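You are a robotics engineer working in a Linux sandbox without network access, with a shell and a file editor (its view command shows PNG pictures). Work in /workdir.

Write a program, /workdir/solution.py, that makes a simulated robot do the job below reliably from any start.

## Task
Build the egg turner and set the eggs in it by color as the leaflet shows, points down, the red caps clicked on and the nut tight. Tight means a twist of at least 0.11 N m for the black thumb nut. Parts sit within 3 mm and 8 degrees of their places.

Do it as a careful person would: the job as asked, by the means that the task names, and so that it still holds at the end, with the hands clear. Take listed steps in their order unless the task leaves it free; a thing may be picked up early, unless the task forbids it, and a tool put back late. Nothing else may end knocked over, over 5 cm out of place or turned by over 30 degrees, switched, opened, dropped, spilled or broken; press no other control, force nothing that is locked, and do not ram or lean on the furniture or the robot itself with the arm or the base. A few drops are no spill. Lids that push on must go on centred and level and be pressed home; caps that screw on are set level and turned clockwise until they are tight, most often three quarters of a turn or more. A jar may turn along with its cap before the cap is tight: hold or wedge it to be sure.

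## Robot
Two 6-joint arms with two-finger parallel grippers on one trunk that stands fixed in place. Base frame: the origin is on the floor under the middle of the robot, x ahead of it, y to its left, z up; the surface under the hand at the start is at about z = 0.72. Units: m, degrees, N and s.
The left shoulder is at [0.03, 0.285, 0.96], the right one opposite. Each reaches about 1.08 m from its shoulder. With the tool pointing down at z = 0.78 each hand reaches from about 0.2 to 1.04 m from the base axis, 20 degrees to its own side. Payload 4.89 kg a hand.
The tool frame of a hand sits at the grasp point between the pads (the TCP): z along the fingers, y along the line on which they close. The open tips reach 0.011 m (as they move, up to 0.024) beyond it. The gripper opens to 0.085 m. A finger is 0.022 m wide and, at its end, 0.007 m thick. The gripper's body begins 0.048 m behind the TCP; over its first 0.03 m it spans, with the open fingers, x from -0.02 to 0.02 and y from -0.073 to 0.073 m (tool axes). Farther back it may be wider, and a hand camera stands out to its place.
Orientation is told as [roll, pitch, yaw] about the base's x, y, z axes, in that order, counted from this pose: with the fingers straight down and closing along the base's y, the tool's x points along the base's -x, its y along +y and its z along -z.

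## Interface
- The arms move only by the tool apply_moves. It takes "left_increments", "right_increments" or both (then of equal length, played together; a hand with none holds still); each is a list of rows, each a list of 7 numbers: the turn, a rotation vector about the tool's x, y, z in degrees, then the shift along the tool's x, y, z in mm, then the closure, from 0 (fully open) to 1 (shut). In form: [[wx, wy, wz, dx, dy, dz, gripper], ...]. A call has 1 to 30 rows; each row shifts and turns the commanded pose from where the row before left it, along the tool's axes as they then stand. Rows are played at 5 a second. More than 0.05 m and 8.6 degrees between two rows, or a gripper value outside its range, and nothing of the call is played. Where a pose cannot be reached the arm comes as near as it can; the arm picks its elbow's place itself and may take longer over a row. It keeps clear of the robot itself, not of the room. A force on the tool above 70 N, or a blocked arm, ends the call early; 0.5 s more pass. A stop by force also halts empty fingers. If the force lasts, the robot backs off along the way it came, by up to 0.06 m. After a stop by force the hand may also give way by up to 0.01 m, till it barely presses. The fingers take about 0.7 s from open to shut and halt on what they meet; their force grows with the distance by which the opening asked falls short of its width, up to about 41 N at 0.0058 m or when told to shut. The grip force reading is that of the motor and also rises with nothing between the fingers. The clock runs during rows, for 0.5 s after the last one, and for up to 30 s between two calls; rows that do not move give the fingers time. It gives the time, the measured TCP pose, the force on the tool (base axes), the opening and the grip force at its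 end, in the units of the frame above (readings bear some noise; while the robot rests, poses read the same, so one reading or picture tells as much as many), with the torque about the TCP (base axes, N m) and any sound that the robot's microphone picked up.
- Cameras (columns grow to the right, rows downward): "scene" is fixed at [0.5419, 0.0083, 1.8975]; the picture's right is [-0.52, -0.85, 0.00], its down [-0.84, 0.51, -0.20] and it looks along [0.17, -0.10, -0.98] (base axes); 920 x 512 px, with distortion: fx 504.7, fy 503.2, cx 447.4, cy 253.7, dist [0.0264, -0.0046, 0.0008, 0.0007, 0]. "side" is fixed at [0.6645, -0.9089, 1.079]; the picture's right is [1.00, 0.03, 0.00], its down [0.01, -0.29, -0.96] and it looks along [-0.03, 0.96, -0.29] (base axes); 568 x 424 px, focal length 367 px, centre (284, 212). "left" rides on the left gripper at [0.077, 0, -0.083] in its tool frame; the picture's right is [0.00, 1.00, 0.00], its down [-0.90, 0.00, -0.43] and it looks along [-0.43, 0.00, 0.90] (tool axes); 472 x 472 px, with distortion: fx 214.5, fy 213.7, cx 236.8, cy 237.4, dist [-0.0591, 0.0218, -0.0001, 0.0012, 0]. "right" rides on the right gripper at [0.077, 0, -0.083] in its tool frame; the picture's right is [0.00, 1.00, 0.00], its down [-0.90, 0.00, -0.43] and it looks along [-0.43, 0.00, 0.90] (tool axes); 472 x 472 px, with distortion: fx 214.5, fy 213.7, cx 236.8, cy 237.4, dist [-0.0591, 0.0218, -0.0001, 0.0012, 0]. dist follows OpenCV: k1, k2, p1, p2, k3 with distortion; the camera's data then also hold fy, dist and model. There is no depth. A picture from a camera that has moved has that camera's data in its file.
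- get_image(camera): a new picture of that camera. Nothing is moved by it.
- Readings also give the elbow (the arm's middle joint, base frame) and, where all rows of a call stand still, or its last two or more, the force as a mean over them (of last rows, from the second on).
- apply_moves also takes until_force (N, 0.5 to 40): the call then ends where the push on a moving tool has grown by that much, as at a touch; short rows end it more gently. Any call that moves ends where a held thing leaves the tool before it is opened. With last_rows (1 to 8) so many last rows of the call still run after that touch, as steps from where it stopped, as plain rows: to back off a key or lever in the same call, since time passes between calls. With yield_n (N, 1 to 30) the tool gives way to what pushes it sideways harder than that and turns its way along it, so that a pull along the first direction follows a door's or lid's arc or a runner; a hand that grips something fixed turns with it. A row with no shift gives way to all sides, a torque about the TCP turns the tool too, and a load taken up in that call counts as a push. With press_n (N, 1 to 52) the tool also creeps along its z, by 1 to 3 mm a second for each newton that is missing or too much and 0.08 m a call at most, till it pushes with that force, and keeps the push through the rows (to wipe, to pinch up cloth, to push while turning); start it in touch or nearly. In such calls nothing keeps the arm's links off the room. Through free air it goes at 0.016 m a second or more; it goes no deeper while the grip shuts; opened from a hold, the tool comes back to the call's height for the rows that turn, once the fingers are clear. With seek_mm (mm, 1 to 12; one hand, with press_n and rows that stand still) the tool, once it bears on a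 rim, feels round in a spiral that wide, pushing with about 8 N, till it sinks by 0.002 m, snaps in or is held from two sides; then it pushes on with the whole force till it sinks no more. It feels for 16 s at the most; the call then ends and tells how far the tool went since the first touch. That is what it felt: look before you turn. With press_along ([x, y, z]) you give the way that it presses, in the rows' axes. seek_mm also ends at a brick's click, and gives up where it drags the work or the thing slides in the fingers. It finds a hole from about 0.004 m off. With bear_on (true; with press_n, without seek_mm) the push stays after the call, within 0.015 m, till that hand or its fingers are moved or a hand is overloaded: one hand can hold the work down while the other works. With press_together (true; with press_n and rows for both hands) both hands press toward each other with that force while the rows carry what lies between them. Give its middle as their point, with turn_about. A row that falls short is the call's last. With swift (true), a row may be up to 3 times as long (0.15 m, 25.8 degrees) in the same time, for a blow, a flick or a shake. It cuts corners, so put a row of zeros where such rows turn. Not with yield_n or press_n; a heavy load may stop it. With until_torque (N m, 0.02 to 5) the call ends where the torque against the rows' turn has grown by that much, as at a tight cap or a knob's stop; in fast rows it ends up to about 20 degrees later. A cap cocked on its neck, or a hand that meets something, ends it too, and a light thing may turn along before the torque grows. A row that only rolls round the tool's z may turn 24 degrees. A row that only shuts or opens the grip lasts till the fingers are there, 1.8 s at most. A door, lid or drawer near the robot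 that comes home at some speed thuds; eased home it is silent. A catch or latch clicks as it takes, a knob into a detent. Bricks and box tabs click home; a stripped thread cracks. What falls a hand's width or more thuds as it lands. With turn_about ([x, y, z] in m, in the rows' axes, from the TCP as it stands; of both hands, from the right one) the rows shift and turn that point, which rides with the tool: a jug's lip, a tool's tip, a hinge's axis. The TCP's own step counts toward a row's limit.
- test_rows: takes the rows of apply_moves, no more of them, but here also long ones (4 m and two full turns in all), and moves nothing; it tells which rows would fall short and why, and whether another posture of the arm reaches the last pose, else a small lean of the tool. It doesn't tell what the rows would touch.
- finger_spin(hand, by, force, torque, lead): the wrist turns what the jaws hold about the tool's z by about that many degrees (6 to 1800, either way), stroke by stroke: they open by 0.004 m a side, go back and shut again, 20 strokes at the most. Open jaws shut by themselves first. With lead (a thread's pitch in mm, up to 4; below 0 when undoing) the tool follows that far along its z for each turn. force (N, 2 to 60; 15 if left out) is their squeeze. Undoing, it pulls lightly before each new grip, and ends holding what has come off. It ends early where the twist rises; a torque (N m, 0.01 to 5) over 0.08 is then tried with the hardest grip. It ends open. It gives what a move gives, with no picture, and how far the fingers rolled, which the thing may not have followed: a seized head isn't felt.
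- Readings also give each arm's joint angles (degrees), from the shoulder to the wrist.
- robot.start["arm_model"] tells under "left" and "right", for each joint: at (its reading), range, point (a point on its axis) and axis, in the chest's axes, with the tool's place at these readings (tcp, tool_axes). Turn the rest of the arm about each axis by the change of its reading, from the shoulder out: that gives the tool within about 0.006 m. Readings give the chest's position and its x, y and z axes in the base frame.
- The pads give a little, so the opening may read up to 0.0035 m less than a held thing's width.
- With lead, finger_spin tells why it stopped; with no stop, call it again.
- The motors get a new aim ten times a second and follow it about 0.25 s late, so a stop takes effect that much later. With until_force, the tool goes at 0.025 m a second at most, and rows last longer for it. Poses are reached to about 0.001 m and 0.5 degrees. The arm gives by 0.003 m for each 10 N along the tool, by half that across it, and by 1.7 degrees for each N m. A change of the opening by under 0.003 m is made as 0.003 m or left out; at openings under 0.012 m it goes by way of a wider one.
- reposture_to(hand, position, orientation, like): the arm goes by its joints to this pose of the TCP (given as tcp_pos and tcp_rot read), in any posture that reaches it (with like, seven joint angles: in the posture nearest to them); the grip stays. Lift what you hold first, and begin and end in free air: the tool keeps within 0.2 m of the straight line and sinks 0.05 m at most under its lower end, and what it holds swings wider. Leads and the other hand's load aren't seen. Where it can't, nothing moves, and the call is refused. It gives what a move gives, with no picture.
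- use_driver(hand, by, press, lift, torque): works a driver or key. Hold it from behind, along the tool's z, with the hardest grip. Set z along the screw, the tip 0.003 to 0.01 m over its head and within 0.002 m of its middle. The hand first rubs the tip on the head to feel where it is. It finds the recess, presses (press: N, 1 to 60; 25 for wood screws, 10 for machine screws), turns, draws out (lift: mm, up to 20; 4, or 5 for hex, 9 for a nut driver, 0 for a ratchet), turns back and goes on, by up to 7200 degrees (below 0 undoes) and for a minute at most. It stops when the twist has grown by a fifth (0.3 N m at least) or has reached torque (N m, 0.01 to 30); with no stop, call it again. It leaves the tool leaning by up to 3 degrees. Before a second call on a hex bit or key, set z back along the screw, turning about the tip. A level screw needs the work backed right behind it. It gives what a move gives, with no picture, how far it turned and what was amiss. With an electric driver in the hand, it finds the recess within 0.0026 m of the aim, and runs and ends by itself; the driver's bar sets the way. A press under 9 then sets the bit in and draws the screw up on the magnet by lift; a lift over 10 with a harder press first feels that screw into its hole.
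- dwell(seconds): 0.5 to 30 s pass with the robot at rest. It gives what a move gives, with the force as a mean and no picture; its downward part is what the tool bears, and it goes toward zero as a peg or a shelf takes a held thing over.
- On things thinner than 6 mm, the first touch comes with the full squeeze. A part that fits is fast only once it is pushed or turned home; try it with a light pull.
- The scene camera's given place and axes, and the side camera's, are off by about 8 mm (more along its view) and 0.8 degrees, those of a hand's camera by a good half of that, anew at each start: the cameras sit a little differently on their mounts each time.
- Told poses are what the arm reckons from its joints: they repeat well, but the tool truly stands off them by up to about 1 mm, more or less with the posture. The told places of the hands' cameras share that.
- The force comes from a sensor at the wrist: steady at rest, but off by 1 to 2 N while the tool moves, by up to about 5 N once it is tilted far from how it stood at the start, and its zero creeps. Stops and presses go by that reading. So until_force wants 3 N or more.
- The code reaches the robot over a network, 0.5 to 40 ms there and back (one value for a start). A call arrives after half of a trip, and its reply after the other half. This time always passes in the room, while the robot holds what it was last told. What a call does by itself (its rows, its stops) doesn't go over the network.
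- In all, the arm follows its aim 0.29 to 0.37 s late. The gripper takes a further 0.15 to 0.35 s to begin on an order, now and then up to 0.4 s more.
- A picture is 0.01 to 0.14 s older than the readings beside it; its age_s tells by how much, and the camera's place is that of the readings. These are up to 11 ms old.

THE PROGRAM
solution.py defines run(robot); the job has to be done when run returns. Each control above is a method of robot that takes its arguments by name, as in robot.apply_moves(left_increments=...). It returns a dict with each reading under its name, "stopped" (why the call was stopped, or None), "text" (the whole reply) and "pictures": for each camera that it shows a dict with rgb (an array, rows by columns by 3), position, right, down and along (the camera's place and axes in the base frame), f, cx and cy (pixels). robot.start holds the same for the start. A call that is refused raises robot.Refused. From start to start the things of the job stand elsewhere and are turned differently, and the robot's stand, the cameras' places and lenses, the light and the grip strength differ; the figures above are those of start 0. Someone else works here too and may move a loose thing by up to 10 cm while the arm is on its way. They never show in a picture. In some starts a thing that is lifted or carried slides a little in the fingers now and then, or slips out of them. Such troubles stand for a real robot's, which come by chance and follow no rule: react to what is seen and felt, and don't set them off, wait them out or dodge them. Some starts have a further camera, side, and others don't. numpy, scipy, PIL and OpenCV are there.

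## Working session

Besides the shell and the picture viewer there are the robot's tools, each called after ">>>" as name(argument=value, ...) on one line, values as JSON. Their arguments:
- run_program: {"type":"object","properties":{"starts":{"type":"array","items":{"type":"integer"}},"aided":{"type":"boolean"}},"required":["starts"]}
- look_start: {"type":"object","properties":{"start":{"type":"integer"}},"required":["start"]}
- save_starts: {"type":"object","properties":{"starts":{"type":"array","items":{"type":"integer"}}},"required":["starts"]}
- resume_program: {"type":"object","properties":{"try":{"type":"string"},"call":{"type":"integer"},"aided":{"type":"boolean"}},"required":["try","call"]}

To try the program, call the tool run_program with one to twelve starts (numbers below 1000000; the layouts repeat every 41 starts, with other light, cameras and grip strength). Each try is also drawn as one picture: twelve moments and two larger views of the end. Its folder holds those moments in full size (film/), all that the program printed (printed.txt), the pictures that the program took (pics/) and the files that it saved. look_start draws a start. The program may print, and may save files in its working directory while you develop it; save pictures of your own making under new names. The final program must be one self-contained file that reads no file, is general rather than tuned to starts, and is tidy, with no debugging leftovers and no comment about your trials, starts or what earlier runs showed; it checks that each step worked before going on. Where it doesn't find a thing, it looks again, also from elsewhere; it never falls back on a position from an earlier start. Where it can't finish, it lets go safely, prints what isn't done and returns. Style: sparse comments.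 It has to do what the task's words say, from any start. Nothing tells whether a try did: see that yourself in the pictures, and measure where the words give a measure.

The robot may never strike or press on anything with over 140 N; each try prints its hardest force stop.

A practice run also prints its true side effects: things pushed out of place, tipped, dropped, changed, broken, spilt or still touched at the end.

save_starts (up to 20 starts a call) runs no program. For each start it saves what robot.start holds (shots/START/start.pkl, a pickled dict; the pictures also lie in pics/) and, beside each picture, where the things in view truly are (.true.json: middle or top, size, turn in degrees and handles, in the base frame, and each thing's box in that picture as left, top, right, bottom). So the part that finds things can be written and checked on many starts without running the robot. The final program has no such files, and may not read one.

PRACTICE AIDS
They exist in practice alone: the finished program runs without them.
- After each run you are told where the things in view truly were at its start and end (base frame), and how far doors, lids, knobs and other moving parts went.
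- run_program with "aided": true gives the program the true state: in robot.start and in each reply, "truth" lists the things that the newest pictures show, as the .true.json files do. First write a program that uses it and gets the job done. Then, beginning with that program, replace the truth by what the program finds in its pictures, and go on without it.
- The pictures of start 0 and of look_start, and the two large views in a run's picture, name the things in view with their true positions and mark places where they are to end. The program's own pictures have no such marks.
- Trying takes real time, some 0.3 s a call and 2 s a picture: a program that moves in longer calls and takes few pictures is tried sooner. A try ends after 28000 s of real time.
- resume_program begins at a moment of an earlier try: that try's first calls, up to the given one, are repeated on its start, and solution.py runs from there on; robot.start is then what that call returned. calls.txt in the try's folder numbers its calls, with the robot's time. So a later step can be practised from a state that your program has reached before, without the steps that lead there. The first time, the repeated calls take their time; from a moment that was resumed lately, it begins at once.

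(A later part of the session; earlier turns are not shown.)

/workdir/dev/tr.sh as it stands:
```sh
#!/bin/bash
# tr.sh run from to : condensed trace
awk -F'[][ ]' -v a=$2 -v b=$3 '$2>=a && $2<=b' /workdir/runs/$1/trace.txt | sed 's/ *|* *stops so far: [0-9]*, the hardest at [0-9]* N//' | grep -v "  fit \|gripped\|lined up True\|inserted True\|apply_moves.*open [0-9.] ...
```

```bash
cd /workdir; cat src/d_arm.py src/e_scene.py
```

```text
# ---------------------------------------------------------------- arms

DOWN = np.diag([-1.0, 1.0, -1.0])
UPPER_ARM, FOREARM, WRIST_OFFSET, WRIST_LINK, HAND = 425.0, 392.0, 134.0, 100.0, 242.0


def hand_pose(p, yaw=0.0, pitch=0.0):
    """Pitch leans the hand about its closing axis; above zero the camera's side goes down."""
    return pose(p, turn(Z * yaw) @ turn(Y * -pitch) @ DOWN)


def backed(T, by):
    """A tool pose moved up as steeply as the plane between its jaws allows."""
    return shifted(T, unit(Z - T[2, 1] * T[:3, 1]) * by)


class Arm:
    """Joints stick a little short of their aim, so moves are counted from between the pose asked and the one reached."""

    def __init__(self, robot, side):
        self.robot, self.side = robot, side
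        self.sign = 1 if side == "left" else -1
        base = robot.start["arm_model"][side]["point"][0]
        self.shoulder = 1000 * (np.array(base) + robot.start["chest position"])
        self.camera, self.bias, self.miss, self.closure = Camera(), np.zeros(6), np.zeros(6), 0.0
        self.held, self.hold, self.gripped, self.heard = None, None, 0.0, ""
        self.read(robot.start)

    def read(self, reply):
        R = Rotation.from_euler("xyz", reply[self.side + "_tcp_rot"], degrees=True).as_matrix() @ DOWN
        self.reply, self.reading = reply, pose(1000 * np.array(reply[self.side + "_tcp_pos"]), R)
        self.opening = 1000 * reply[self.side + "_opening"]
        self.heard += str(reply.get("heard") or "")
        if self.held:
            self.held.at = self.now @ self.hold

    @property
    def now(self):
        return moved(self.reading, self.bias)

    def look(self):
        """Takes a picture; its camera's place also trims the readings of the tool's pose."""
        view = View(self.robot.get_image(camera=self.side)["pictures"][self.side], self.camera, self.opening)
        self.bias = difference(view.tool, self.reading)
        if self.held:
            self.held.at = self.now @ self.hold
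        return view

    def solve(self, T):
        """Inverse kinematics: the reach left over, the wrist's roll, the arm's azimuth and its joints' places."""
        z = T[:3, 2]
        wrist = T[:3, 3] - HAND * z - self.shoulder
        azimuth = np.arctan2(wrist[1], wrist[0]) + self.sign * np.arcsin(WRIST_OFFSET / max(norm(wrist[:2]), 150))
        out, across = np.array([[np.cos(azimuth), np.sin(azimuth), 0], [-np.sin(azimuth), np.cos(azimuth), 0]])
        link = unit(np.cross(z, across))
        end = wrist - WRIST_LINK * link
        span = np.hypot(end @ out, end[2])
        roll = -np.degrees(np.arctan2(link @ T[:3, 1], -link @ T[:3, 0]))
        slack = min(UPPER_ARM + FOREARM - span, span - 220, 300 * (0.85 - abs(z @ across)))
        lift = np.arctan2(end[2], end @ out) + np.arccos(
            np.clip((span ** 2 + UPPER_ARM ** 2 - FOREARM ** 2) / (2 * span * UPPER_ARM), -1, 1))
        elbow = UPPER_ARM * (np.cos(lift) * out + np.sin(lift) * Z)
        joints = self.shoulder + np.array([wrist, end, end + self.sign * WRIST_OFFSET * across, elbow])
        return slack, roll, np.degrees(azimuth), joints

    def reaches(self, T, slack=2.0):
        left, roll = self.solve(T)[:2]
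        return left >= slack and abs(roll) <= 171

    def within_reach(self, T, slack=3.0):
        for _ in range(4):
            left = self.solve(T)[0]
            if left >= slack - 0.3 or norm(T[:2, 3] - self.shoulder[:2]) < 600:
                break
            T = shifted(T, unit((self.shoulder - T[:3, 3]) * (1, 1, 0)) * (slack - left))
        return T

    def coordinates(self, T):
        """Place, lean and yaw of a pose, the yaw counted the way the wrist can turn."""
        lean = swing(-Z, T[:3, 2])
        yaw = yaw_of(turn(-lean) @ T[:3, :3] @ DOWN)
        _, roll, azimuth, _ = self.solve(T)
        return np.r_[T[:3, 3], lean[:2], azimuth + roll + wrap(yaw - azimuth - roll)]

    @staticmethod
    def pose_at(c):
        return pose(c[:3], turn([c[3], c[4], 0]) @ turn(Z * c[5]) @ DOWN)

    def between(self, A, B, step=45.0, spin=8.0):
        a, b = self.coordinates(A), self.coordinates(B)
        count = int(np.ceil(max(norm((b - a)[:3]) / step, (norm((b - a)[3:5]) + abs((b - a)[5])) / spin, 1e-6)))
        return [self.within_reach(self.pose_at(a + (b - a) * k / count), 0.5) for k in range(1, count)] + [B]

    def rows(self, poses):
        out, last = [], moved(self.now, 0.7 * self.miss)
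        for T in poses:
            step = inv(last) @ T
            w = turn_of(step[:3, :3])
            parts = int(np.ceil(max(norm(step[:3, 3]) / 49.5, norm(w) / 8.5, 1e-6)))
            for k in range(parts):
                shift = turn(w * k / parts).T @ step[:3, 3] / parts
                out.append([*np.round(np.r_[w / parts, shift], 5).tolist(), self.closure])
            last = T
        return out

    def still(self, count):
        return [[0, 0, 0, 0, 0, 0, self.closure]] * count

    def note(self, reply, asked=None):
        self.read(reply)
        reached = asked is not None and not reply["stopped"] and within(asked, self.now, 3, 1.2)
        self.miss = difference(asked, self.now) if reached else np.zeros(6)

    def play(self, poses, partner=None, **options):
        """Moves through the poses; partner is the other arm with its poses. Gives why it stopped, if it did."""
        paths = dict([(self, poses)] + ([partner] if partner else []))
        plans = {arm: arm.rows(path) for arm, path in paths.items()}
        count = max(map(len, plans.values())) + 1
        for start in range(0, count, 30):
            batch = {arm.side + "_increments": (rows + arm.still(count))[start:min(count, start + 30)]
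                     for arm, rows in plans.items()}
            reply = self.robot.apply_moves(**batch, **options)
            for arm, path in paths.items():
                arm.note(reply, path[-1])
            if reply["stopped"]:
                break
        return reply["stopped"]

    def go(self, T, step=45.0, **options):
        return self.play(self.between(self.now, T, step), **options)

    def rise(self, height):
        """Goes up; open jaws keep to their plane so as not to brush what lies between them."""
        return self.play([self.within_reach((raised if self.held else backed)(self.now, h), 1.0)
                          for h in np.linspace(0, height, int(height / 30) + 2)[1:]])

    def shape_jaws(self, opening):
        self.closure = float(np.clip(1 - opening / OPEN, 0, 1))

    def jaws(self, opening):
        self.shape_jaws(opening)
        asked = moved(self.now, self.miss)
        self.note(self.robot.apply_moves(**{self.side + "_increments": self.still(1)}), asked)

    def press(self, force, rows, **options):
        down = (self.now[:3, :3].T @ -Z).tolist()
        self.note(self.robot.apply_moves(**{self.side + "_increments": self.still(rows)}, press_n=force,
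                                         press_along=down, **options))

    def spin(self, degrees, torque, pitch):
        """Turns what is between the jaws clockwise and leaves them open. Gives why it stopped, if it did."""
        self.note(self.robot.finger_spin(hand=self.side, by=degrees, force=15, torque=torque, lead=pitch))
        self.shape_jaws(self.opening)
        return self.reply["stopped"] or ""


# ---------------------------------------------------------------- what is on the table

# Per kind: how many there are, the heights at which it is looked for, and the least score of a true match.
LOOKS = {BOARD: (1, (6, 20), 0.3), CRADLE: (3, (6, 40), 0.26), BAR: (1, (6,), 0.4), MOTOR: (1, (20, 40), 0.35),
         CAP: (3, (10,), 0.42), **{kind: (2, (20, 40), 0.48) for kind in EGGS}, NUT: (1, (10,), 0.53)}
LEAST = {FRAME: 0.3, **{kind: look[2] for kind, look in LOOKS.items()}}
HALF_TURN = flat(0, 0, 0, 180)
UPSIDE_DOWN = pose(R=turn(X * 180))
NEAR = stiffness((1.5, 1.5, 1.5, 3, 3, 3))


def pin_shows(at, views, covers):
    """How clearly a steel pin stands at the +x end of a cradle in that pose."""
    P = apply(at, [(LINK_X, 0, z) for z in np.linspace(50, PIN_TOP - 1, 8)])
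    total = count = 0
    for view, cover in zip(views, covers):
        seen, uv = view.shows(P, cover)
        across = np.cross(at[:3, 2], unit(P[0] - view.eye))
        across = unit(across + 0.1 * at[:3, 1] * np.sign(across @ at[:3, 1])) * 6.5
        own, left, right = (sample(view.tints, view.project(P + s * across)) * (1, 1, 0.4) for s in (0, 1, -1))
        steel = 1 - np.maximum(sample(view.colour("yellow"), uv), sample(view.colour("wood"), uv) * 0.7)
        weight = seen / norm(P - view.eye) ** 2
        total, count = total + weight @ (steel * np.minimum(norm(own - left), norm(own - right))), count + weight.sum()
    return total / count if count else None


def pin_first(at, views, covers):
    """Turns a cradle's pose round if its pin shows at the other end."""
    here, there = (pin_shows(T, views, covers) for T in (at, at @ HALF_TURN))
    return at @ HALF_TURN if (0.15 if there is None else there) > (0.15 if here is None else here) else at


def best_fit(thing, views, prior, doubt, covers):
    """Fits a thing; if that turns out poor, also from starts around its pose."""
    fit = Fit(thing, views, prior, doubt, covers)
    give = 1 / np.sqrt(np.linalg.eigvalsh(prior[:3, :3]))
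    starts = []
    if fit.sharp < 0.65 and give[0] > 2:
        loose = np.linalg.eigh(prior[:3, :3])[1].T[give > 2][:2]
        starts = [shifted(thing.at, way * doubt) for way in np.vstack([loose, -loose])]
    if fit.sharp < 0.8 and thing.kind is MOTOR and prior is FLAT and thing.lean < 20:
        starts += [fit.at @ flat(0, 0, 0, yaw) for yaw in range(30, 180, 30)]
    for at in starts:
        other = Fit(Thing(thing.kind, at), views, prior, doubt, covers)
        fit = other if other.score + other.sharp > fit.score + fit.sharp + 0.06 else fit
    return fit


def fit_egg(seed, views, doubt, covers):
    """Tries an egg as it was seeded and, unless that fits well upright, lying every way and both ways round."""
    first = Fit(seed, views, LOOSE, doubt + 4, covers)
    if first.score < 0.12 or (first.score > 0.65 and first.thing.lean < 12):
        return first
    starts = [pose(first.at[:3, 3], turn(Z * yaw) @ turn(Y * 80)) for yaw in (0, 60, 120)]
    fits = [first] + [Fit(Thing(seed.kind, at), views, LOOSE, 7, covers) for at in starts]
    at = max(fits, key=lambda f: f.score).at
    fits = [Fit(Thing(seed.kind, T), views, LOOSE, 2.5, covers) for T in (at, at @ UPSIDE_DOWN)]
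    return min(fits, key=lambda f: f.cost + 0.1 * (f.thing.lean > 150))


def tumbled(kind, views, things, around, count=10):
    """Seeds for a thing that may lie in any way near a place: poses that fill the room where all views show its
    colour, found by climbing from many random ones."""
    shape, cell, rng = kind.shape, 4.0, np.random.default_rng(0)
    lo = np.r_[around[:2] - shape.radius - 110, TABLE - cell / 2]
    size = np.ceil(np.r_[[2 * shape.radius + 220] * 2, 160] / cell).astype(int)
    P = lo + cell * np.indices(size).reshape(3, -1).T
    votes = np.zeros(len(P))
    for view in views:
        seen, uv = view.shows(P, view.cover(things))
        fresh = sample(view.cover([t for t in things if t.kind.colour == kind.colour], 2), uv / 2) > 5e3
        value = sample(view.colour(kind.colour), uv) - 0.4
        votes += seen * np.where(value > 0, value * fresh, 2 * value) / len(views)
    votes[P[:, 2] < TABLE] = -1
    likely = np.flatnonzero(votes > 0.15)
    for thing in things:
        votes[likely[thing.distance(P[likely]) < 0]] = -0.3
    likely = likely[votes[likely] > 0.15]
    if len(likely) < 5:
        return []
    field = ndimage.gaussian_filter(votes.reshape(size), 0.6)
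    body = rng.uniform(shape.lo, shape.hi, (3000, 3))
    body = body[(shape.distance(body) < 0) & (body[:, 2] < kind.steel)][:60] - shape.centre

    def fill(p, R):
        index = ((p[:, None] + np.einsum("nij,kj->nki", R, body) - lo) / cell + 0.5).astype(int)
        return field[tuple(np.moveaxis(np.clip(index, 0, size - 1), 2, 0))].mean(1)

    R = Rotation.from_quat(rng.normal(size=(20000, 4)) * np.where(rng.random((20000, 1)) < 0.5, 1, (0.2, 0.2, 1, 1)))
    p = P[rng.choice(likely, len(R))] - R.apply(body[rng.integers(len(body), size=len(R))])
    R = R.as_matrix()
    value = fill(p, R)
    p, R, value = (each[np.argsort(-value)[:400]] for each in (p, R, value))
    for spread in np.geomspace(5, 0.7, 120):
        w = rng.normal(size=p.shape) * spread / (np.maximum(body.var(0).sum() - body.var(0), 25) ** 0.5 * 1.5)
        q, S = p + rng.normal(size=p.shape) * spread * 0.7, R @ Rotation.from_rotvec(w).as_matrix()
        new = fill(q, S)
        better = new > value
        p[better], R[better], value[better] = q[better], S[better], new[better]
    seeds = []
    for k in np.argsort(-value):
        at = pose(p[k] - R[k] @ shape.centre, R[k])
        if value[k] > 0.05 and len(seeds) < count and not any(alike(kind, at, t.at, 8, 25) for t in seeds):
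            seeds.append(Thing(kind, at))
    return seeds


def alike(kind, A, B, distance, degrees):
    """Whether two poses of a thing look the same."""
    if norm(apply(A, kind.shape.centre) - apply(B, kind.shape.centre)) > distance:
        return False
    if not kind.period:
        return angle(A[:3, 2], B[:3, 2]) < degrees
    return any(within(A @ T, B, np.inf, degrees) for T in (np.eye(4), HALF_TURN))


class Scene:
    def __init__(self):
        self.things, self.table = [], np.zeros((0, 2), np.float32)
        self.frame, self.leaflet, self.blocked = None, None, []

    def of(self, kind):
        return [t for t in self.things if t.kind is kind and not t.lost]

    def besides(self, *things):
        return [t for t in self.things if not t.lost and t not in things]

    def covers(self, views, *things):
        return [view.cover(self.besides(*things)) for view in views]

    def on_table(self, p, margin=0.0):
        return cv2.pointPolygonTest(self.table, (float(p[0]), float(p[1])), True) >= margin

    def move(self, thing, at):
        """Notes a new pose for a thing, and for all that sits in it."""
        thing.at = at
        if thing.base:
            thing.seat = inv(thing.base.at) @ at
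        for rider in self.things:
            if rider.base is thing:
                rider.at = at @ rider.seat

    def find_frame(self, views):
        sweep = Sweep(views, [], (300, -600), (1300, 900), 8.0)
        seeds = [Thing(FRAME, t.at @ flip) for t, _ in sweep.search(FRAME, FRAME.rests, (3, 20, 40), 3, rim=24)
                 for flip in (np.eye(4), HALF_TURN)]
        best = max((Fit(seed, views, FLAT, 16, sweep.covers) for seed in seeds), key=lambda f: f.score, default=None)
        if best and best.score >= 0.42:
            self.frame = best.thing
            self.things.append(self.frame)
        return self.frame

    def follow(self, base, views):
        """Finds the frame or the board again, with all that sits in it, in case it has been moved."""
        old, best = base.at, Fit(base, views, FLAT, 8, self.covers(views, base))
        if best.sharp < 0.7:
            others = [t for t in self.besides(base) if t.base is not base]
            sweep = Sweep(views, others, old[:2, 3] - 340, old[:2, 3] + 340, 6.0)
            near = norm(sweep.xy - old[:2, 3]) < 170
            seeds = [pair for yaw in yaw_of(old) + np.arange(-45, 45, 10)
                     for pair in sweep.search(base.kind, base.kind.rests, (3,), 2, near, 18, (yaw, yaw + 10), "any")]
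            for seed, _ in sorted(seeds, key=lambda pair: -pair[1])[:8]:
                self.move(base, Fit(seed, views, FLAT, 16, sweep.covers).at)
                best = max(best, Fit(base, views, FLAT, 3, self.covers(views, base)), key=lambda fit: fit.score)
        found = best.score > LEAST[base.kind] and best.seen > 0.4
        self.move(base, best.at if found else old)
        return found

    def find_table(self, views):
        sweep = Sweep(views, self.besides(), (200, -900), (1400, 1100), 6.0)
        corners = np.vstack([self.table, sweep.table(self.frame.middle), self.frame.middle[:2]]).astype(np.float32)
        self.table = cv2.convexHull(corners)[:, 0]
        if not self.leaflet:
            seeds = sweep.search(LEAFLET, LEAFLET.rests, (6,), 5, sweep.within(self.table), 18, (-40, 41))
            best = max((Fit(t, views, FLAT, 25, sweep.covers) for t, _ in seeds), key=lambda f: f.score, default=None)
            if best and best.score > 0.3:
                self.leaflet = best.thing
                self.things.append(self.leaflet)

    def match(self, seed, views, covers, prior=FLAT, doubt=6):
        """The best fit near a seed, in the views that show it from nearest."""
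        order = sorted(range(len(views)), key=lambda k: norm(views[k].eye - seed.middle)
                       + 1000 * (views[k].shows(seed.points, covers[k])[0].mean() < 0.4))
        views, covers = ([each[k] for k in order[:4]] for each in (views, covers))
        if seed.kind in EGGS:
            return fit_egg(seed, views, doubt, covers)
        fit = best_fit(seed, views, prior, doubt, covers) if prior is FLAT else Fit(seed, views, prior, doubt, covers)
        if seed.kind is CRADLE:
            fit.thing.at = pin_first(fit.at, views, covers)
        flipped = Thing(seed.kind, fit.at @ pose(2 * seed.shape.centre) @ UPSIDE_DOWN)
        if seed.kind is NUT and fit.thing.lean > 120:
            fit.thing = flipped
        if seed.kind is CAP and prior is not NEAR:
            fit = max(fit, Fit(flipped, views, prior, 1.5, covers), key=lambda f: f.score - 0.08 * (f.thing.lean > 120))
        return fit

    def missing(self):
        return [kind for kind, (count, _, _) in LOOKS.items() if len(self.of(kind)) < count]

    def gather(self, views, around=None, hints=()):
        """Looks for whatever is missing, all over the table or around one place. Hints are things as they may lie."""
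        lo, hi = self.table.min(0) - 20, self.table.max(0) + 20
        if around is not None:
            lo, hi = around[:2] - 260, around[:2] + 260
        sweep = Sweep(views, self.besides(), lo, hi)
        for kind in self.missing():
            least, fits = LEAST[kind], []
            for found in self.candidates(kind, sweep, around, hints):
                fits = sorted(fits + found, key=lambda pair: -pair[0].score * pair[1])
                self.accept(fits, least if around is None else max(least, 0.6))
                if kind not in self.missing():
                    break
            self.accept(fits, least)

    def candidates(self, kind, sweep, around, hints):
        """Batches of fits, each with how well its seed matched, from the likeliest ways of lying to the oddest."""
        views, covers = sweep.views, self.covers(sweep.views)
        yield [(self.match(t, views, covers, NEAR, 3), 1.0) for t in hints if t.kind is kind]
        for rests in filter(None, (kind.rests[:1], [] if kind in EGGS else kind.rests[1:])):
            count = LOOKS[kind][0] - len(self.of(kind)) + 4
            seeds = [(self.supported(t), value) for t, value in
                     sweep.search(kind, rests, LOOKS[kind][1], count, sweep.within(self.table)) if value > 0.25]
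            yield [(self.match(t, views, covers), value) for t, value in seeds if not self.taken(t)]
            covers = self.covers(views)
        if around is not None and kind is not BOARD:
            seeds = tumbled(kind, views, self.besides(), around, 4 if kind in EGGS else 12)
            yield [(self.match(t, views, covers, LOOSE, 8), 1.0) for t in seeds]

    def accept(self, fits, least):
        for fit, _ in fits:
            thing = fit.thing
            if thing.kind in self.missing() and fit.score >= least and fit.seen > 0.5 and not self.taken(thing):
                self.add(thing)

    def supported(self, seed):
        """Lifts a seed onto the board or the frame's plate, or an egg into the cup under it."""
        for board in self.of(BOARD) if seed.kind in EGGS else ():
            for cup in apply(board.at, [(*xy, EGG_IN_CUP) for xy in CUPS]):
                if norm((cup - seed.middle)[:2]) < 20:
                    return Thing(seed.kind, pose(cup))
        for base in [self.frame] + self.of(BOARD):
            if base.distance(np.array([[*seed.middle[:2], TABLE + 4]]))[0] < 0:
                return Thing(seed.kind, raised(seed.at, base.shape.solids[0].hi[2]))
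        return seed

    def taken(self, thing):
        """Whether a thing can't be there: off the table, in it, in mid-air, or where a known thing is."""
        points, kind = thing.points, thing.kind
        low = points[:, 2].min() - TABLE
        near = [t for t in self.besides() if norm(t.middle - thing.middle) < t.shape.radius + thing.shape.radius]
        if not self.on_table(thing.middle) or low < -5 or min([low] + [t.distance(points).min() for t in near]) > 9:
            return True
        for other in near:
            if other.kind in (CRADLE, MOTOR) and kind in (CAP, NUT) and low > BAR_SEAT:
                continue
            inside = other.distance(thing.middle[None])[0] < min(13, 0.3 * (kind.shape.hi - kind.shape.lo).min())
            if (inside and kind is not CRADLE) or (other.distance(points) < -1).mean() > 0.08 \
                    or (other.kind is kind and alike(kind, other.at, thing.at, 12, 20)):
                return True
        return False

    def add(self, thing):
        lost = [t for t in self.things if t.lost and t.kind is thing.kind]
        if lost:
            at, thing = thing.at, min(lost, key=lambda t: norm(t.middle - thing.middle))
            thing.lost, thing.base = False, None
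            self.move(thing, at)
        else:
            self.things.append(thing)
        for board in self.of(BOARD) if thing.kind in EGGS else ():
            if norm(apply(board.at, [(*xy, EGG_IN_CUP) for xy in CUPS]) - thing.middle).min() < 8:
                thing.base, thing.seat = board, inv(board.at) @ thing.at

    def refit(self, thing, views, prior, doubt):
        """Trims the pose of a thing to close views. False if it doesn't show there, None if they can't tell."""
        covers = self.covers(views, thing)
        fit = best_fit(thing, views, prior, doubt, covers)
        if fit.seen < 0.1:
            return None
        if fit.sharp < (0.45 if fit.score > 0.6 * LEAST[thing.kind] else 0.6):
            return False
        self.move(thing, pin_first(fit.at, views, covers) if thing.kind is CRADLE else fit.at)
        return True
```

```bash
cd /workdir; ls runs | tail -12; cat dev/c1.py dev/q1.py dev/m1.py dev/wrap.py; dev/tr.sh 017_start114 0 400 | head -220
```

```text
015_start1
015_start8
016_start26
016_start33
017_start111
017_start112
017_start114
017_start118
017_start43
017_start85
017_start89
017_start92
exec(open('/workdir/dev/lib.py').read())
log=getlog(sys.argv[1]); side=sys.argv[2]
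for k in range(int(sys.argv[3]),int(sys.argv[4])+1):
    n,kw,r=log['calls'][k-1]
    if side+'_tcp_pos' in r: print(k,n,r['time_s'],len(kw.get(side+'_increments',[])),1000*np.array(r[side+'_tcp_pos']),r[side+'_tcp_rot'],r[side+'_ft_force'],r[side+'_opening'],r[side+'_finger_force'],r.get('heard') or '',(r['stopped'] or '')[:60])
# q1.py run call kind : planner dry run from a snapshot
import sys; _a=sys.argv; __name__='x'; exec(open('/workdir/dev/p1.py').read())
def fromsnap(run,call):
    log=getlog(run); r=R0(); r.start=unpack(log['start']); job=Job(r); S,cams=snapat(log,call); job.scene=S; S.leaflet=(S.of(LEAFLET) or [None])[0]
    d=pickle.loads(log['snaps'][max(k for k in log['snaps'] if k<=call)]); job.steps=leaflet_steps(S.frame)
    for s,i in zip(job.steps,d['steps']): s.thing=None if i is None else S.things[i]
    return job
if len(_a)>3:
    job=fromsnap(_a[1],int(_a[2])); step=next(s for s in job.steps if not s.thing and s.kind.name==_a[3]); t=time.time()
    for x in job.scene.of(step.kind): T=inv(job.scene.frame.at)@x.at; print(T[:3,3],'lean',x.lean,'yaw',yaw_of(T))
    only=[min((x for x in job.scene.of(step.kind) if all(s.thing is not x for s in job.steps)),key=lambda x:norm(x.middle-job.scene.frame.middle))]
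    print(dostep(job,step,only),time.time()-t)
import sys; sys.path.insert(0,'/workdir/dev'); from lib import *
log=getlog(sys.argv[1]); ims=[]
for k in map(int,sys.argv[3:]):
    r=unpack(log['calls'][k-1][2]); 
    for c,p in r['pictures'].items():
        im=(255*(p['rgb']/255.)**0.75).astype(np.uint8).copy(); cv2.putText(im,f'{k} {c}',(4,14),0,0.5,(255,255,0),1); ims.append(im)
grid(ims,int(sys.argv[2]))


# ---------------------------------------------------------------- dev only
import pickle as _pickle, time as _time, traceback as _tb, os as _os
np.set_printoptions(precision=2, suppress=True, linewidth=220)
_LOG, _SNAPS, _TRACE, _JOB = [], {}, [], []
_KINDS = {k.name: k for k in [FRAME, LEAFLET, *LOOKS]}


def _say(*a):
    t = _JOB[0].active.reply['time_s'] if _JOB else 0
    _TRACE.append(f'[{len(_LOG)} {t}] ' + ' '.join(str(x) for x in a))
    if _os.environ.get('ECHO'): print(_TRACE[-1])


def _pack(r):
    r = dict(r)
    if r.get('pictures'):
        r['pictures'] = {c: {**p, 'rgb': cv2.imencode('.png', np.ascontiguousarray(p['rgb']))[1]} for c, p in r['pictures'].items() if c in ('left', 'right')}
    return r


class _Robot:
    def __init__(self, robot):
        self.robot, self.start, self.Refused = robot, robot.start, robot.Refused

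    def __getattr__(self, name):
        def call(**kw):
            try:
                r = getattr(self.robot, name)(**kw)
            except self.Refused as e:
                _LOG.append((name, kw, {'refused': str(e)})); _say('REFUSED', name, e); raise
            _LOG.append((name, kw, r if REPLAY else _pack(r)))
            opts = {k: v for k, v in kw.items() if 'increments' not in k and k != 'press_along'}
            extra = {k: v for k, v in r.items() if not k.startswith(('left', 'right', 'chest')) and k not in ('text', 'pictures', 'truth', 'time_s') and v}
            extra.pop('stops so far', 0)
            if name != 'get_image' and (extra or opts):
                s = 'right' if 'right_increments' in kw or kw.get('hand') == 'right' else 'left'
                lines = [l for l in r['text'].split('\n') if not l.startswith(('left', 'right', 'chest', 'time_s'))]
                _say('  ', name, opts, 'z %.1f' % (1000 * r[s + '_tcp_pos'][2]), 'F', r[s + '_ft_force'], 'open', r[s + '_opening'], ' | '.join(l[:70] if 'as was asked' in l else l for l in lines))
            return r
        return call


def _snap(job):
    idx = lambda t: None if t is None else next(i for i, x in enumerate(job.scene.things) if x is t)
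    return _pickle.dumps(dict(things=[(t.kind.name, t.at, idx(t.base), t.seat, t.lost) for t in job.scene.things], table=job.scene.table,
        cams=[(a.camera.fix, a.camera.wood, a.bias, a.closure, idx(a.held), a.hold, getattr(a, 'gripped', 0)) for a in job.arms],
        active=job.arms.index(job.active), steps=[idx(s.thing) for s in job.steps], fast=[s.fast for s in job.steps]))


def _restore(job, blob):
    d = _pickle.loads(blob); sc = job.scene
    sc.things = [Thing(_KINDS[n], at) for n, at, *_ in d['things']]; get = lambda i: None if i is None else sc.things[i]
    for t, (_, _, b, seat, lost) in zip(sc.things, d['things']): t.base, t.seat, t.lost = get(b), seat, lost
    sc.table, sc.frame, sc.leaflet = d['table'], sc.of(FRAME)[0], (sc.of(LEAFLET) or [None])[0]
    for a, c in zip(job.arms, d['cams']): a.camera.fix, a.camera.wood, a.bias, a.closure, h, a.hold, a.gripped = c; a.held = get(h)
    job.active, job.steps = job.arms[d['active']], leaflet_steps(sc.frame)
    for k, (s, i) in enumerate(zip(job.steps, d['steps'])):
        s.thing = get(i); s.fast = d['fast'][k] if 'fast' in d else s.fast or i is not None
        if 'fast' not in d and s.thing and not s.kind.period: sc.move(s.thing, s.pose(0))


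def _rel(job, t):
    T = inv(job.scene.frame.at) @ t.at
    return f'{t.kind.name} {T[:3, 3]} lean {swing(Z, T[:3, 2])[:2]}' + (f' yaw {yaw_of(T):.1f}' if t.kind.period else '')


def _hook(cls, name, before=None, after=None):
    f = getattr(cls, name)
    def g(self, *a, **k):
        x = before(self, *a, **k) if before else None
        r = f(self, *a, **k)
        if after: after(self, r, x, *a, **k)
        return r
    setattr(cls, name, g)


def _attempt(job, step):
    _SNAPS[len(_LOG)] = _snap(job); _say('=== ATTEMPT', step.name)


_best_fit = best_fit
def best_fit(thing, views, prior, doubt, covers):
    f = _best_fit(thing, views, prior, doubt, covers)
    if len(views) == 1 or prior is not FLAT or thing.kind is FRAME or _os.environ.get('ALLFITS'):
        _say(f'   fit {thing.kind.name} score {f.score:.2f} sharp {f.sharp:.2f} seen {f.seen:.2f} moved', f.thing.middle - thing.middle, turn_of(f.at[:3, :3] @ thing.at[:3, :3].T))
    return f


_hook(Job, '__init__', after=lambda j, r, x, *a: _JOB.insert(0, j))
_hook(Job, 'attempt', _attempt)
_hook(Job, 'pick', lambda j, p: _say(f' pick {p.arm.side} cost {p.cost:.1f} at', p.grasp[:3, 3], f'lean {angle(p.grasp[:3, 2], -Z):.0f} roll {p.arm.solve(p.grasp)[1]:.0f} thing lean {p.thing.lean:.0f}'),
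      lambda j, r, x, p: _say(f' gripped {p.arm.gripped:.1f} force', p.arm.reply[p.arm.side + '_finger_force']))
_hook(Job, 'lower', after=lambda j, r, x, arm, *a, **k: _say(f' lowered to {r:.1f}', _rel(j, arm.held)))
_hook(Job, 'line_up', after=lambda j, r, x, arm, *a: _say(' lined up', r, _rel(j, arm.held)))
_hook(Job, 'insert', after=lambda j, r, x, arm, *a: _say(' inserted', r, _rel(j, arm.held)))
_hook(Job, 'slid', lambda j, arm, v: arm.held.at, lambda j, r, x, arm, v: r and _say(' SLID', arm.now[:3, :3].T @ (arm.held.middle - apply(x, arm.held.shape.centre)), arm.now[:3, :3].T @ difference(arm.held.at, x)[3:]))
_hook(Job, 'review', lambda j: (_SNAPS.__setitem__(len(_LOG), _snap(j)), _say('=== REVIEW')), lambda j, r, x: [_say('  ', s.name, s.done, s.thing and _rel(j, s.thing)) for s in j.steps])
_hook(Job, 'rearrange', lambda j, t: (_SNAPS.setdefault(len(_LOG), _snap(j)), _say('== REARRANGE', t.kind.name, t.middle, f'lean {t.lean:.0f}')))
_hook(Job, 'take_bearings', after=lambda j, r, x: _say('== BEARINGS', j.scene.frame.at[:2, 3], yaw_of(j.scene.frame.at)))
_hook(Job, 'set_down', lambda j, *a: _say('== SET DOWN'))
_hook(Job, 'put', lambda j, arm, *a: arm.held, lambda j, r, t, *a: _say(' put', _rel(j, t)))
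_hook(Job, 'search', lambda j, p, *a: j.scene.missing() and _say(' search', p, [k.name for k in j.scene.missing()]))
_hook(Scene, 'add', lambda s, t: _say('  add', t.kind.name, t.middle, f'lean {t.lean:.0f} yaw {yaw_of(t.at):.0f}'))
_hook(Mishap, '__init__', lambda m, *a: _say('!!! MISHAP', *a))
_run = run
RESUME = REPLAY = None


def run(robot):
    t0, r = _time.process_time(), _Robot(robot)
    if RESUME:
        old = _pickle.load(open(f'/workdir/runs/{RESUME[0]}/log.pkl', 'rb'))
        r.start = {**old['start'], **{k: v for k, v in robot.start.items() if k != 'pictures'}}
        Job.survey = lambda j: _restore(j, old['snaps'][RESUME[1]])
    try:
        _run(r)
    except Exception:
        _say(_tb.format_exc()); print(_tb.format_exc()[-200:])
    _say('END cpu %.0f' % (_time.process_time() - t0))
    if not REPLAY:
        _pickle.dump(dict(start=r.start if RESUME else _pack(r.start), calls=_LOG, snaps=_SNAPS, resume=RESUME), open('log.pkl', 'wb'))
        open('trace.txt', 'w').write('\n'.join(_TRACE) + '\n')
[20 36.5]   add egg board [ 689.32 -195.92  731.58] lean 0 yaw 119
[20 36.5]   add cradle [558.86 288.8  751.76] lean 0 yaw -159
[20 36.5]   add cradle [939.41 300.98 751.82] lean 0 yaw 98
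[20 36.5]   add cradle [825.15 458.36 751.81] lean 0 yaw -8
[20 36.5]   add link bar [677.15 577.59 730.57] lean 0 yaw 166
[20 36.5]   add motor [ 567.48 -363.35  757.99] lean 0 yaw 48
[20 36.5]   add cap [904.22 -78.19 727.81] lean 0 yaw 1
[20 36.5]   add cap [ 917.71 -160.19  727.75] lean 0 yaw 0
[20 36.5]   add cap [913.51 -19.36 727.83] lean 0 yaw 0
[20 36.5]   add white egg [ 656.97 -213.68  758.04] lean 3 yaw 6
[20 36.5]   add white egg [ 685.82 -112.56  758.55] lean 2 yaw -2
[20 36.5]   add blue egg [ 620.99 -147.95  757.75] lean 2 yaw -4
[20 36.5]   add blue egg [ 923.64 -325.25  749.74] lean 2 yaw -0
[20 36.5]   add brown egg [ 724.31 -357.41  740.92] lean 85 yaw 17
[20 36.5]   add brown egg [ 856.09 -157.32  749.07] lean 5 yaw 2
[20 36.5]   add thumb nut [ 845.07 -293.74  726.81] lean 0 yaw 0
[20 36.5] == REARRANGE brown egg [ 724.31 -357.41  740.92] lean 85
[27 72.2]  pick right cost 14.1 at [ 728.88 -366.11  747.4 ] lean 54 roll -28 thing lean 83
[48 157.4] == BEARINGS [790.81  99.75] 0.07203526982134026
[48 157.4]  lined up False brown egg [-129.66 -279.2   188.42] lean [ 9.28 15.22]
[50 164.3]  SLID [1.4  0.01 1.03] [ 0.01 -9.57 -0.  ]
[50 164.3]  lined up False brown egg [ -68.79 -276.85   52.83] lean [-2.68 -9.18]
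[54 170.2]  lowered to 2.0 brown egg [ -66.25 -277.57   39.1 ] lean [ 0.16 -0.01]
[57 172.7]  put brown egg [ -67.53 -277.09   36.93] lean [-0.25 -0.06]
[57 172.7] === ATTEMPT cradle 1
[59 176.1]  pick right cost 3.9 at [559.47 289.22 745.68] lean 0 roll -24 thing lean 0
[65 182.5]    apply_moves {} z 849.0 F [0.5, -0.1, 0.5] open 0.0 heard: thud | stopped in row 12 (right hand): the held thing left the tool
[66 186.9]  search [660.65 191.22 853.92] ['cradle']
[72 195.6]   add cradle [656.84 206.27 751.09] lean 0 yaw -95
[72 195.6] !!! MISHAP the cradle slipped out
[72 195.6] === ATTEMPT cradle 1
[75 214.9]  pick left cost 0.7 at [824.9  458.86 745.81] lean 0 roll -21 thing lean 0
[86 232.7]  lowered to 0.4 cradle [ -0.34 -35.59  20.36] lean [-0.04  0.04] yaw 0.0
[90 235.3]  put cradle [ -0.02 -35.72  20.09] lean [-0.39  0.04] yaw -0.1
[90 235.3] === ATTEMPT cradle 2
[92 239.8]  pick left cost 1.4 at [938.51 301.48 745.68] lean 0 roll 96 thing lean 0
[98 246.8]    apply_moves {} z 846.6 F [-0.3, -0.1, -0.4] open 0.0 stopped in row 10 (left hand): the held thing left the tool
[99 250.8]  search [864.29 218.72 852.88] ['cradle']
[105 259.1]   add cradle [840.85 238.09 759.51] lean 0 yaw 40
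[105 259.1] !!! MISHAP the cradle slipped out
[105 259.1] === ATTEMPT cradle 2
[107 263.5]  pick left cost 7.3 at [655.89 205.86 745.71] lean 0 roll -88 thing lean 0
[109 268.7]  search [655.88 205.89 751.42] ['cradle']
[115 277.4]   add cradle [655.84 205.85 752.52] lean 0 yaw -96
[115 277.4] !!! MISHAP the fingers met something over the cradle
[115 277.4] === ATTEMPT cradle 2
[117 287.4]  pick left cost 12.4 at [834.45 233.28 755.74] lean 19 roll 47 thing lean 0
[122 294.5] !!! MISHAP the cradle lies badly in the hand
[122 294.5] == SET DOWN
[128 306.5]  lowered to -0.2 cradle [-284.77 -103.55   -0.87] lean [-0.07 -0.36] yaw 89.9
[131 308.9]  put cradle [-284.73 -103.17   -0.69] lean [-0.2 -0.2] yaw -90.3
[140 323.2] == BEARINGS [790.11  99.41] -0.015764178445562587
[140 323.2] === ATTEMPT cradle 2
[142 325.7]  pick left cost 1.3 at [504.96  -3.   745.74] lean 0 roll -59 thing lean 0
[153 344.1]  lowered to -0.6 cradle [-0.21 34.97 19.4 ] lean [-0.01 -0.33] yaw -0.1
[157 347.1]  put cradle [-0.5  34.68 19.9 ] lean [-0.28  0.32] yaw 0.0
[157 347.1] === ATTEMPT cradle 3
[159 352.2]  pick left cost 11.6 at [654.98 198.02 748.36] lean 19 roll -80 thing lean 0
[161 357.6]  search [655.77 206.3  752.4 ] ['cradle']
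[167 366.9]   add cradle [655.6  205.86 752.77] lean 0 yaw -96
[167 366.9] !!! MISHAP the fingers met something over the cradle
[167 366.9] === ATTEMPT cradle 3
[169 379.6]  pick left cost 15.7 at [655.78 205.98 746.25] lean 0 roll -88 thing lean 0
[171 384.9]  search [655.76 206.08 752.53] ['cradle']
[177 393.8]   add cradle [655.99 205.97 752.23] lean 0 yaw -96
[177 393.8] !!! MISHAP the fingers met something over the cradle
[177 393.8] === ATTEMPT cradle 3
[179 407.7]  pick left cost 20.2 at [655.28 198.11 748.19] lean 19 roll -80 thing lean 0
[181 413.1]  search [656.08 206.39 752.22] ['cradle']
[187 422.4]   add cradle [655.92 205.9  752.25] lean 0 yaw -95
[187 422.4] !!! MISHAP the fingers met something over the cradle
[187 422.4] === ATTEMPT cradle 3
[189 436.8]  pick left cost 23.6 at [656.03 206.   745.93] lean 0 roll -88 thing lean 0
[191 442.1]  search [656.02 206.04 752.23] ['cradle']
[197 450.7]   add cradle [655.95 205.93 752.51] lean 0 yaw -96
[197 450.7] !!! MISHAP the fingers met something over the cradle
[197 450.7] === ATTEMPT cradle 3
[199 464.5]  pick left cost 28.3 at [655.17 198.5  748.26] lean 19 roll -80 thing lean 0
[201 470.0]  search [655.97 206.76 752.31] ['cradle']
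[207 479.2]   add cradle [655.89 205.97 752.18] lean 0 yaw -96
[207 479.2] !!! MISHAP the fingers met something over the cradle
[207 479.2] === ATTEMPT cradle 3
[209 492.5]  pick left cost 31.5 at [655.79 206.09 745.92] lean 0 roll -88 thing lean 0
[211 497.8]  search [655.77 206.16 752.21] ['cradle']
[217 506.4]   add cradle [656.08 206.12 752.44] lean 0 yaw -96
[217 506.4] !!! MISHAP the fingers met something over the cradle
[217 506.4] === ATTEMPT cradle 3
[219 520.5]  pick left cost 36.0 at [655.21 198.24 748.36] lean 19 roll -80 thing lean 0
[224 527.7] !!! MISHAP the cradle lies badly in the hand
[224 527.7] == SET DOWN
[230 534.4]  lowered to 0.3 cradle [-284.5  -105.49   -0.56] lean [ 0.06 -0.09] yaw 60.0
[233 536.9]  put cradle [-284.6  -105.66   -0.84] lean [-0.08 -0.04] yaw -120.3
[242 551.8] == BEARINGS [790.24  99.32] -0.06139664506776171
[242 551.8] === ATTEMPT cradle 3
[244 554.4]  search [505.02  -5.72 751.99] ['cradle']
[250 563.5]   add cradle [563.04  30.14 752.58] lean 0 yaw -120
[250 563.5] !!! MISHAP the cradle wasn't where it had been
[250 563.5] === REVIEW
[256 581.8]    cradle 1 True cradle [ -0.02 -35.72  20.09] lean [-0.39  0.04] yaw -0.1
[256 581.8]    cradle 2 True cradle [-0.5  34.68 19.9 ] lean [-0.28  0.32] yaw 0.0
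[256 581.8]    cradle 3 False None
[256 581.8]    motor False None
[256 581.8]    link bar False None
[256 581.8]    cap 1 False None
[256 581.8]    cap 2 False None
[256 581.8]    cap 3 False None
[256 581.8]    thumb nut False None
[256 581.8]    back brown egg False None
[256 581.8]    front brown egg False None
[256 581.8]    back blue egg False None
[256 581.8]    front blue egg False None
[256 581.8]    back white egg False None
[256 581.8]    front white egg False None
[257 588.1] END cpu 156
```

```bash
cd /workdir; python3 dev/c1.py 017_start114 left 105 110;  python3 dev/c1.py 017_start114 left 158 161; python3 dev/c1.py 017_start114 left 168 171;  python3 dev/c1.py 017_start114 left 218 225; python3 dev/m1.py 017_start114 3 107 111 113 159 219 221; cat dev/p1.py dev/lib.py
```

```text
106 apply_moves 263.5 7 [655.9 205.3 816. ] [0.2, 4.1, -95.5] [-0.6, -0.5, 0.3] 0.0227 0.0  
108 apply_moves 267.3 14 [655.5 206.8 753.9] [0.2, 0.1, -95.5] [-1.3, -1.2, -0.3] 0.0224 0.1  stopped in row 13 (left hand): the force on the tool changed
109 apply_moves 268.7 4 [655.3 207.2 823.9] [0.1, 0.1, -95.5] [-0.8, -0.9, 0.0] 0.0227 0.0  
110 apply_moves 270.7 7 [662.8 242.4 920.5] [-0.1, -11.8, -99.6] [-0.6, -0.8, -0.4] 0.0848 0.0  
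158 apply_moves 352.2 19 [654.5 198.3 819.1] [-0.1, 19.1, -95.6] [-1.3, -1.1, 0.6] 0.0227 0.2  
160 apply_moves 356.2 14 [655.1 199.  752. ] [0.0, 19.1, -95.5] [-1.0, -1.2, 0.1] 0.0227 0.1  stopped in row 14 (left hand): the force on the tool changed
161 apply_moves 357.6 4 [655.2 198.9 822.4] [-0.1, 19.1, -95.5] [-0.9, -1.3, 0.2] 0.0227 0.0  
168 apply_moves 379.6 22 [655.9 206.  815.9] [0.3, 0.3, -95.5] [-1.0, -0.9, 0.2] 0.0227 0.0  
170 apply_moves 383.5 14 [655.2 206.5 752.9] [0.4, 0.3, -95.4] [-0.7, -1.3, -0.3] 0.0227 0.0  stopped in row 14 (left hand): the force on the tool changed
171 apply_moves 384.9 4 [654.9 206.7 822.9] [0.3, 0.3, -95.4] [-0.6, -0.6, -0.2] 0.0227 0.1  
218 apply_moves 520.5 22 [655.5 197.7 818.2] [0.1, 19.1, -95.4] [-1.0, -0.7, 0.6] 0.0232 0.1  
220 apply_moves 524.8 14 [654.  199.  749.6] [0.3, 19.0, -95.4] [-2.2, -0.8, 1.0] 0.0227 0.1  stopped in row 14 (left hand): the force on the tool changed
222 apply_moves 526.4 1 [654.1 199.1 749.8] [0.3, 19.0, -95.4] [-1.1, -1.2, 0.6] 0.0141 30.9  
223 apply_moves 527.7 3 [654.3 199.1 790.2] [0.2, 19.0, -95.4] [-1.2, -1.2, -0.5] 0.0141 30.6  
225 apply_moves 529.9 7 [501.2 -11.5 768.9] [0.1, 19.3, -120.2] [-1.0, -1.0, 0.3] 0.0141 31.2  
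exec(open('/workdir/dev/lib.py').read())
class R0: pass
def layout(n):
    r=R0(); r.start=pickle.load(open(f'shots/{n}/start.pkl','rb')); job=Job(r); S=job.scene
    tr=json.load(open(f'shots/{n}/pics/000_scene.true.json'))['things']; names=[t['name'] for t in tr]
    T=true_things(tr)
    for t,d in zip(T,tr):
        if t.kind in EGGS:
            t.at=pose(t.at[:3,3],turn(Z*d['yaw'])@turn(Y*d['tilt']))
        else: t.at[2,3]=TABLE
    fr=[t for t in T if t.kind is FRAME]
    f=f'/tmp/lay{n}.pkl'
    if not os.path.exists(f):
        V=[View(r.start['pictures'][a.side],a.camera,85) for a in job.arms]
        sw=Sweep(V, [], (300, -600), (1300, 900), 8.0)
        fits=[Fit(Thing(FRAME,flat(*t.at[:2,3],TABLE,0)),[v],FLAT,16,[v.cover([])]) for t,_ in sw.search(FRAME, FRAME.rests, (3, 20, 40), 3, rim=24) for v in V]
        b=max(fits,key=lambda f:f.score*min(f.seen,.6)); print('   frame score %.2f'%b.score); S.frame=b.thing; S.things=[S.frame]; S.find_table(V); pickle.dump((S.frame.at,S.leaflet and S.leaflet.at,S.table),open(f,'wb'))
    F,Lf,tab=pickle.load(open(f,'rb'))
    S.frame=Thing(FRAME,flat(*F[:2,3],TABLE,yaw_of(F))); S.leaflet=Thing(LEAFLET,Lf if Lf is not None else flat(F[0,3]+230,F[1,3],TABLE,0))
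    S.things=[S.frame,S.leaflet]+[t for t in T if t.kind is not FRAME]; S.table=tab
    if n==36: S.frame.at=flat(790,100); S.leaflet.at=flat(1010,60)
    S.table=cv2.convexHull(np.float32([(x,y) for x in (440,1240) for y in (F[1,3]-600,F[1,3]+600)]))[:,0]
    if not S.of(BOARD):
        cup=[(t,d) for t,d in zip(T,tr) if t.kind in EGGS and abs(t.at[2,3]-758)<1.5]
        V=[View(r.start['pictures'][a.side],a.camera,85) for a in job.arms]
        b=Sweep(V,[S.frame,S.leaflet],(400,-600),(1100,500)).search(BOARD,BOARD.rests,(6,20),1)[0][0]
        if cup:
            b.at=flat(*b.at[:2,3],TABLE,cup[0][1]['yaw']); C=apply(b.at,[(*xy,0) for xy in CUPS]); d=(cup[0][0].middle-C)*(1,1,0); b.at=shifted(b.at,d[norm(d).argmin()])
        S.things.append(b)
    return job,Lf is not None
def dry(job,plan,goal):
    arm,thing=plan.arm,plan.thing; hold=hold_of(plan.grasp,thing)
    _,i,o=best_place(arm,thing,hold,goal,plan.pinch.width,job.scene.besides(thing),arm.solve(plan.grasp)[1])
    thing.at=goal.pose(i); thing.base=goal.base; T=thing.at@inv(hold); arm.reading=raised(T,55); job.active=arm
    a,b=angle(plan.grasp[:3,2],-Z),angle(T[:3,2],-Z)
    return arm.side[0].upper()+(f'{a:.0f}/{b:.0f}' if max(a,b)>1 else '')
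def rearr(job,t,step):
    for so in job.stopovers(t):
        at,t.at=t.at,so.pose(0); onward=angle(at[:3,2],Z)>20 or job.plan([t],job.step_for(t)); t.at=at
        plan=onward and job.plan([t],so)
        if plan: return dry(job,plan,so)+'>'
def dostep(job,step,only=None):
    s=''; S=job.scene
    for k in range(4):
        free=only or [t for t in S.besides(*[x.thing for x in job.steps]) if t.kind is step.kind]
        plan=job.plan([t for t in free if t.lean<20],step)
        if plan: step.thing=plan.thing; return s+dry(job,plan,step)
        r=next(filter(None,(rearr(job,t,step) for t in free)),None)
        if not r: break
        s+=r
    return s+'FAIL'
if __name__=='__main__':
  for n in eval(sys.argv[1]):
    job,ok=layout(n); S=job.scene; job.steps=leaflet_steps(S.frame); out=[]; t0=time.time(); pre=[]
    for step in job.steps[::-1]:
        for k in range(3):
            L=[t for t in S.of(step.kind) if t.kind in EGGS and t.lean>20]
            if L: pre.append(rearr(job,L[0],step) or 'FAIL')
    if len(sys.argv)>2:
        rng=np.random.default_rng(n)
        for k,r in ((CRADLE,1),(MOTOR,1+n%2),(BAR,1),(CAP,1),(NUT,1)):
            t=S.of(k)[0]; t.at=flat(*t.at[:2,3],TABLE,yaw_of(t.at)+(rng.uniform(0,360) if k in (CAP,NUT,MOTOR) else 0))@k.rests[r]
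        t=S.of(CAP)[1]; t.at=t.at@CAP.rests[2]
    out=[dostep(job,step) for step in job.steps]
    print(n,S.frame.at[:2,3].round(),'' if ok else 'noleaf',*pre,'|',' '.join(out[:3]),'| m',out[3],'b',out[4],'| c',*out[5:8],'| n',out[8],'| e',*out[9:],'t%.0f'%(time.time()-t0),flush=True)
import pickle,sys,glob,time,json,os
for f in sorted(glob.glob('/workdir/src/*.py')): exec(compile(open(f).read(),f,'exec'))
np.set_printoptions(precision=2,suppress=True,linewidth=200)
def load(path,cams=None):
    log=pickle.load(open(path,'rb')); cams=cams or {'left':Camera(),'right':Camera()}
    V=[]
    for l in log:
        v=View(l['pic'],cams[l['side']],l['read'][l['side']+'_opening']*1000); v.side,v.tag,v.truth=l['side'],l['tag'],l.get('truth'); V.append(v)
    return V,cams
def grid(ims,cols,out='/tmp/a.png'):
    ims=list(ims)
    while len(ims)%cols: ims.append(ims[0]*0)
    cv2.imwrite(out,np.vstack([np.hstack(ims[i:i+cols]) for i in range(0,len(ims),cols)])[...,::-1])
def draw(v,things,size=500,pad=15,full=False,text='',others=(),all_edges=True,gamma=0.7):
    pts=[]
    for t in things:
        P,M,o=t.shape.edges(apply(inv(t.at),v.eye)); ok,uv=v.shows(apply(t.at,P),v.cover([x for x in others if x is not t])); k=v.inside(uv,0)&(apply(inv(v.at)@t.at,P)[:,2]>10)&(o|all_edges); pts.append((uv[k],o[k],ok[k]))
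    uv,o,ok=joined(pts) if pts else (np.zeros((0,2)),[],[])
    lo,hi=(np.zeros(2),v.size*1.) if full or not len(uv) else (np.maximum(uv.min(0)-pad,0),np.minimum(uv.max(0)+pad,471)); s=size/(hi-lo).max()
    im=cv2.warpAffine((255*(v.image/255.)**gamma).astype(np.uint8),np.array([[s,0,-lo[0]*s],[0,s,-lo[1]*s]]),(size,size),flags=cv2.INTER_CUBIC)
    for p,a,k in zip((uv-lo)*s,o,ok): cv2.circle(im,(int(p[0]*16),int(p[1]*16)),9 if full else 14,((0,255,0) if a else (255,0,255)) if k else (255,0,0),-1,cv2.LINE_AA,4)
    cv2.putText(im,text,(4,14),0,0.5,(255,255,0),1); return im
PAL=dict(wood=(120,90,50),white=(255,255,255),blue=(120,220,255),navy=(0,0,255),red=(255,0,0),board=(90,0,60),black=(0,0,0),yellow=(255,255,0),brown=(135,40,-50))
def classes(v): return np.clip(sum(v.colour(k)[...,None]*np.array(c) for k,c in PAL.items()),0,255).astype(np.uint8)
KINDS={'cradle':CRADLE,'motor':MOTOR,'bar':BAR,'cap':CAP,'nut':NUT,'frame':FRAME,'board':BOARD}
def true_things(truth):
    out=[]
    for t in truth:
        w=t['name'].split(); k=EGGS[EGG_ORDER.index(w[0])] if w[-1]=='egg' else KINDS[w[-1]]
        R=turn(Z*(t['yaw']+90*(k in(CRADLE,FRAME)))); c=np.array(t['centre'])*1000
        th=Thing(k,pose(c-R@k.shape.centre*(1,1,1) - (0,0,0),R)); th.tilt=t['tilt']; out.append(th)
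    return out
def unpack(r):
    r=dict(r)
    if r.get('pictures'): r['pictures']={c:{**p,'rgb':cv2.imdecode(p['rgb'],1)} for c,p in r['pictures'].items()}
    return r
def getlog(run): return pickle.load(open(f'/workdir/runs/{run}/log.pkl','rb'))
def rpose(r,side): return pose(1000*np.array(r[side+'_tcp_pos']),Rotation.from_euler("xyz", r[side + "_tcp_rot"], degrees=True).as_matrix()@DOWN)
KN={k.name:k for k in [FRAME,LEAFLET,*LOOKS]}
def snapat(log,call):
    k=max([k for k in log['snaps'] if k<=call] or [min(log['snaps'])]); d=pickle.loads(log['snaps'][k]); S=Scene()
    S.things=[Thing(KN[n],at) for n,at,*_ in d['things']]
    for t,x in zip(S.things,d['things']): t.lost=x[4]
    S.frame,S.table=S.things[0],d['table']; cams={}
    for s,c in zip(('left','right'),d['cams']): cams[s]=Camera(); cams[s].fix,cams[s].wood=c[:2]
    return S,cams
def viewat(log,call,cams):
    r=unpack(log['calls'][call-1][2]); (s,p),=r['pictures'].items()
    o=next((c[2][s+'_opening'] for c in log['calls'][call-1::-1] if s+'_opening' in c[2]),0.085)
    v=View(p,cams[s],o*1000); v.side=s; return v
def drawmap(v,things,name,**k):
    im=v.image; v.image=np.dstack([v.colour(name)*255]*3); out=draw(v,things,gamma=1,**k); v.image=im; return out
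```

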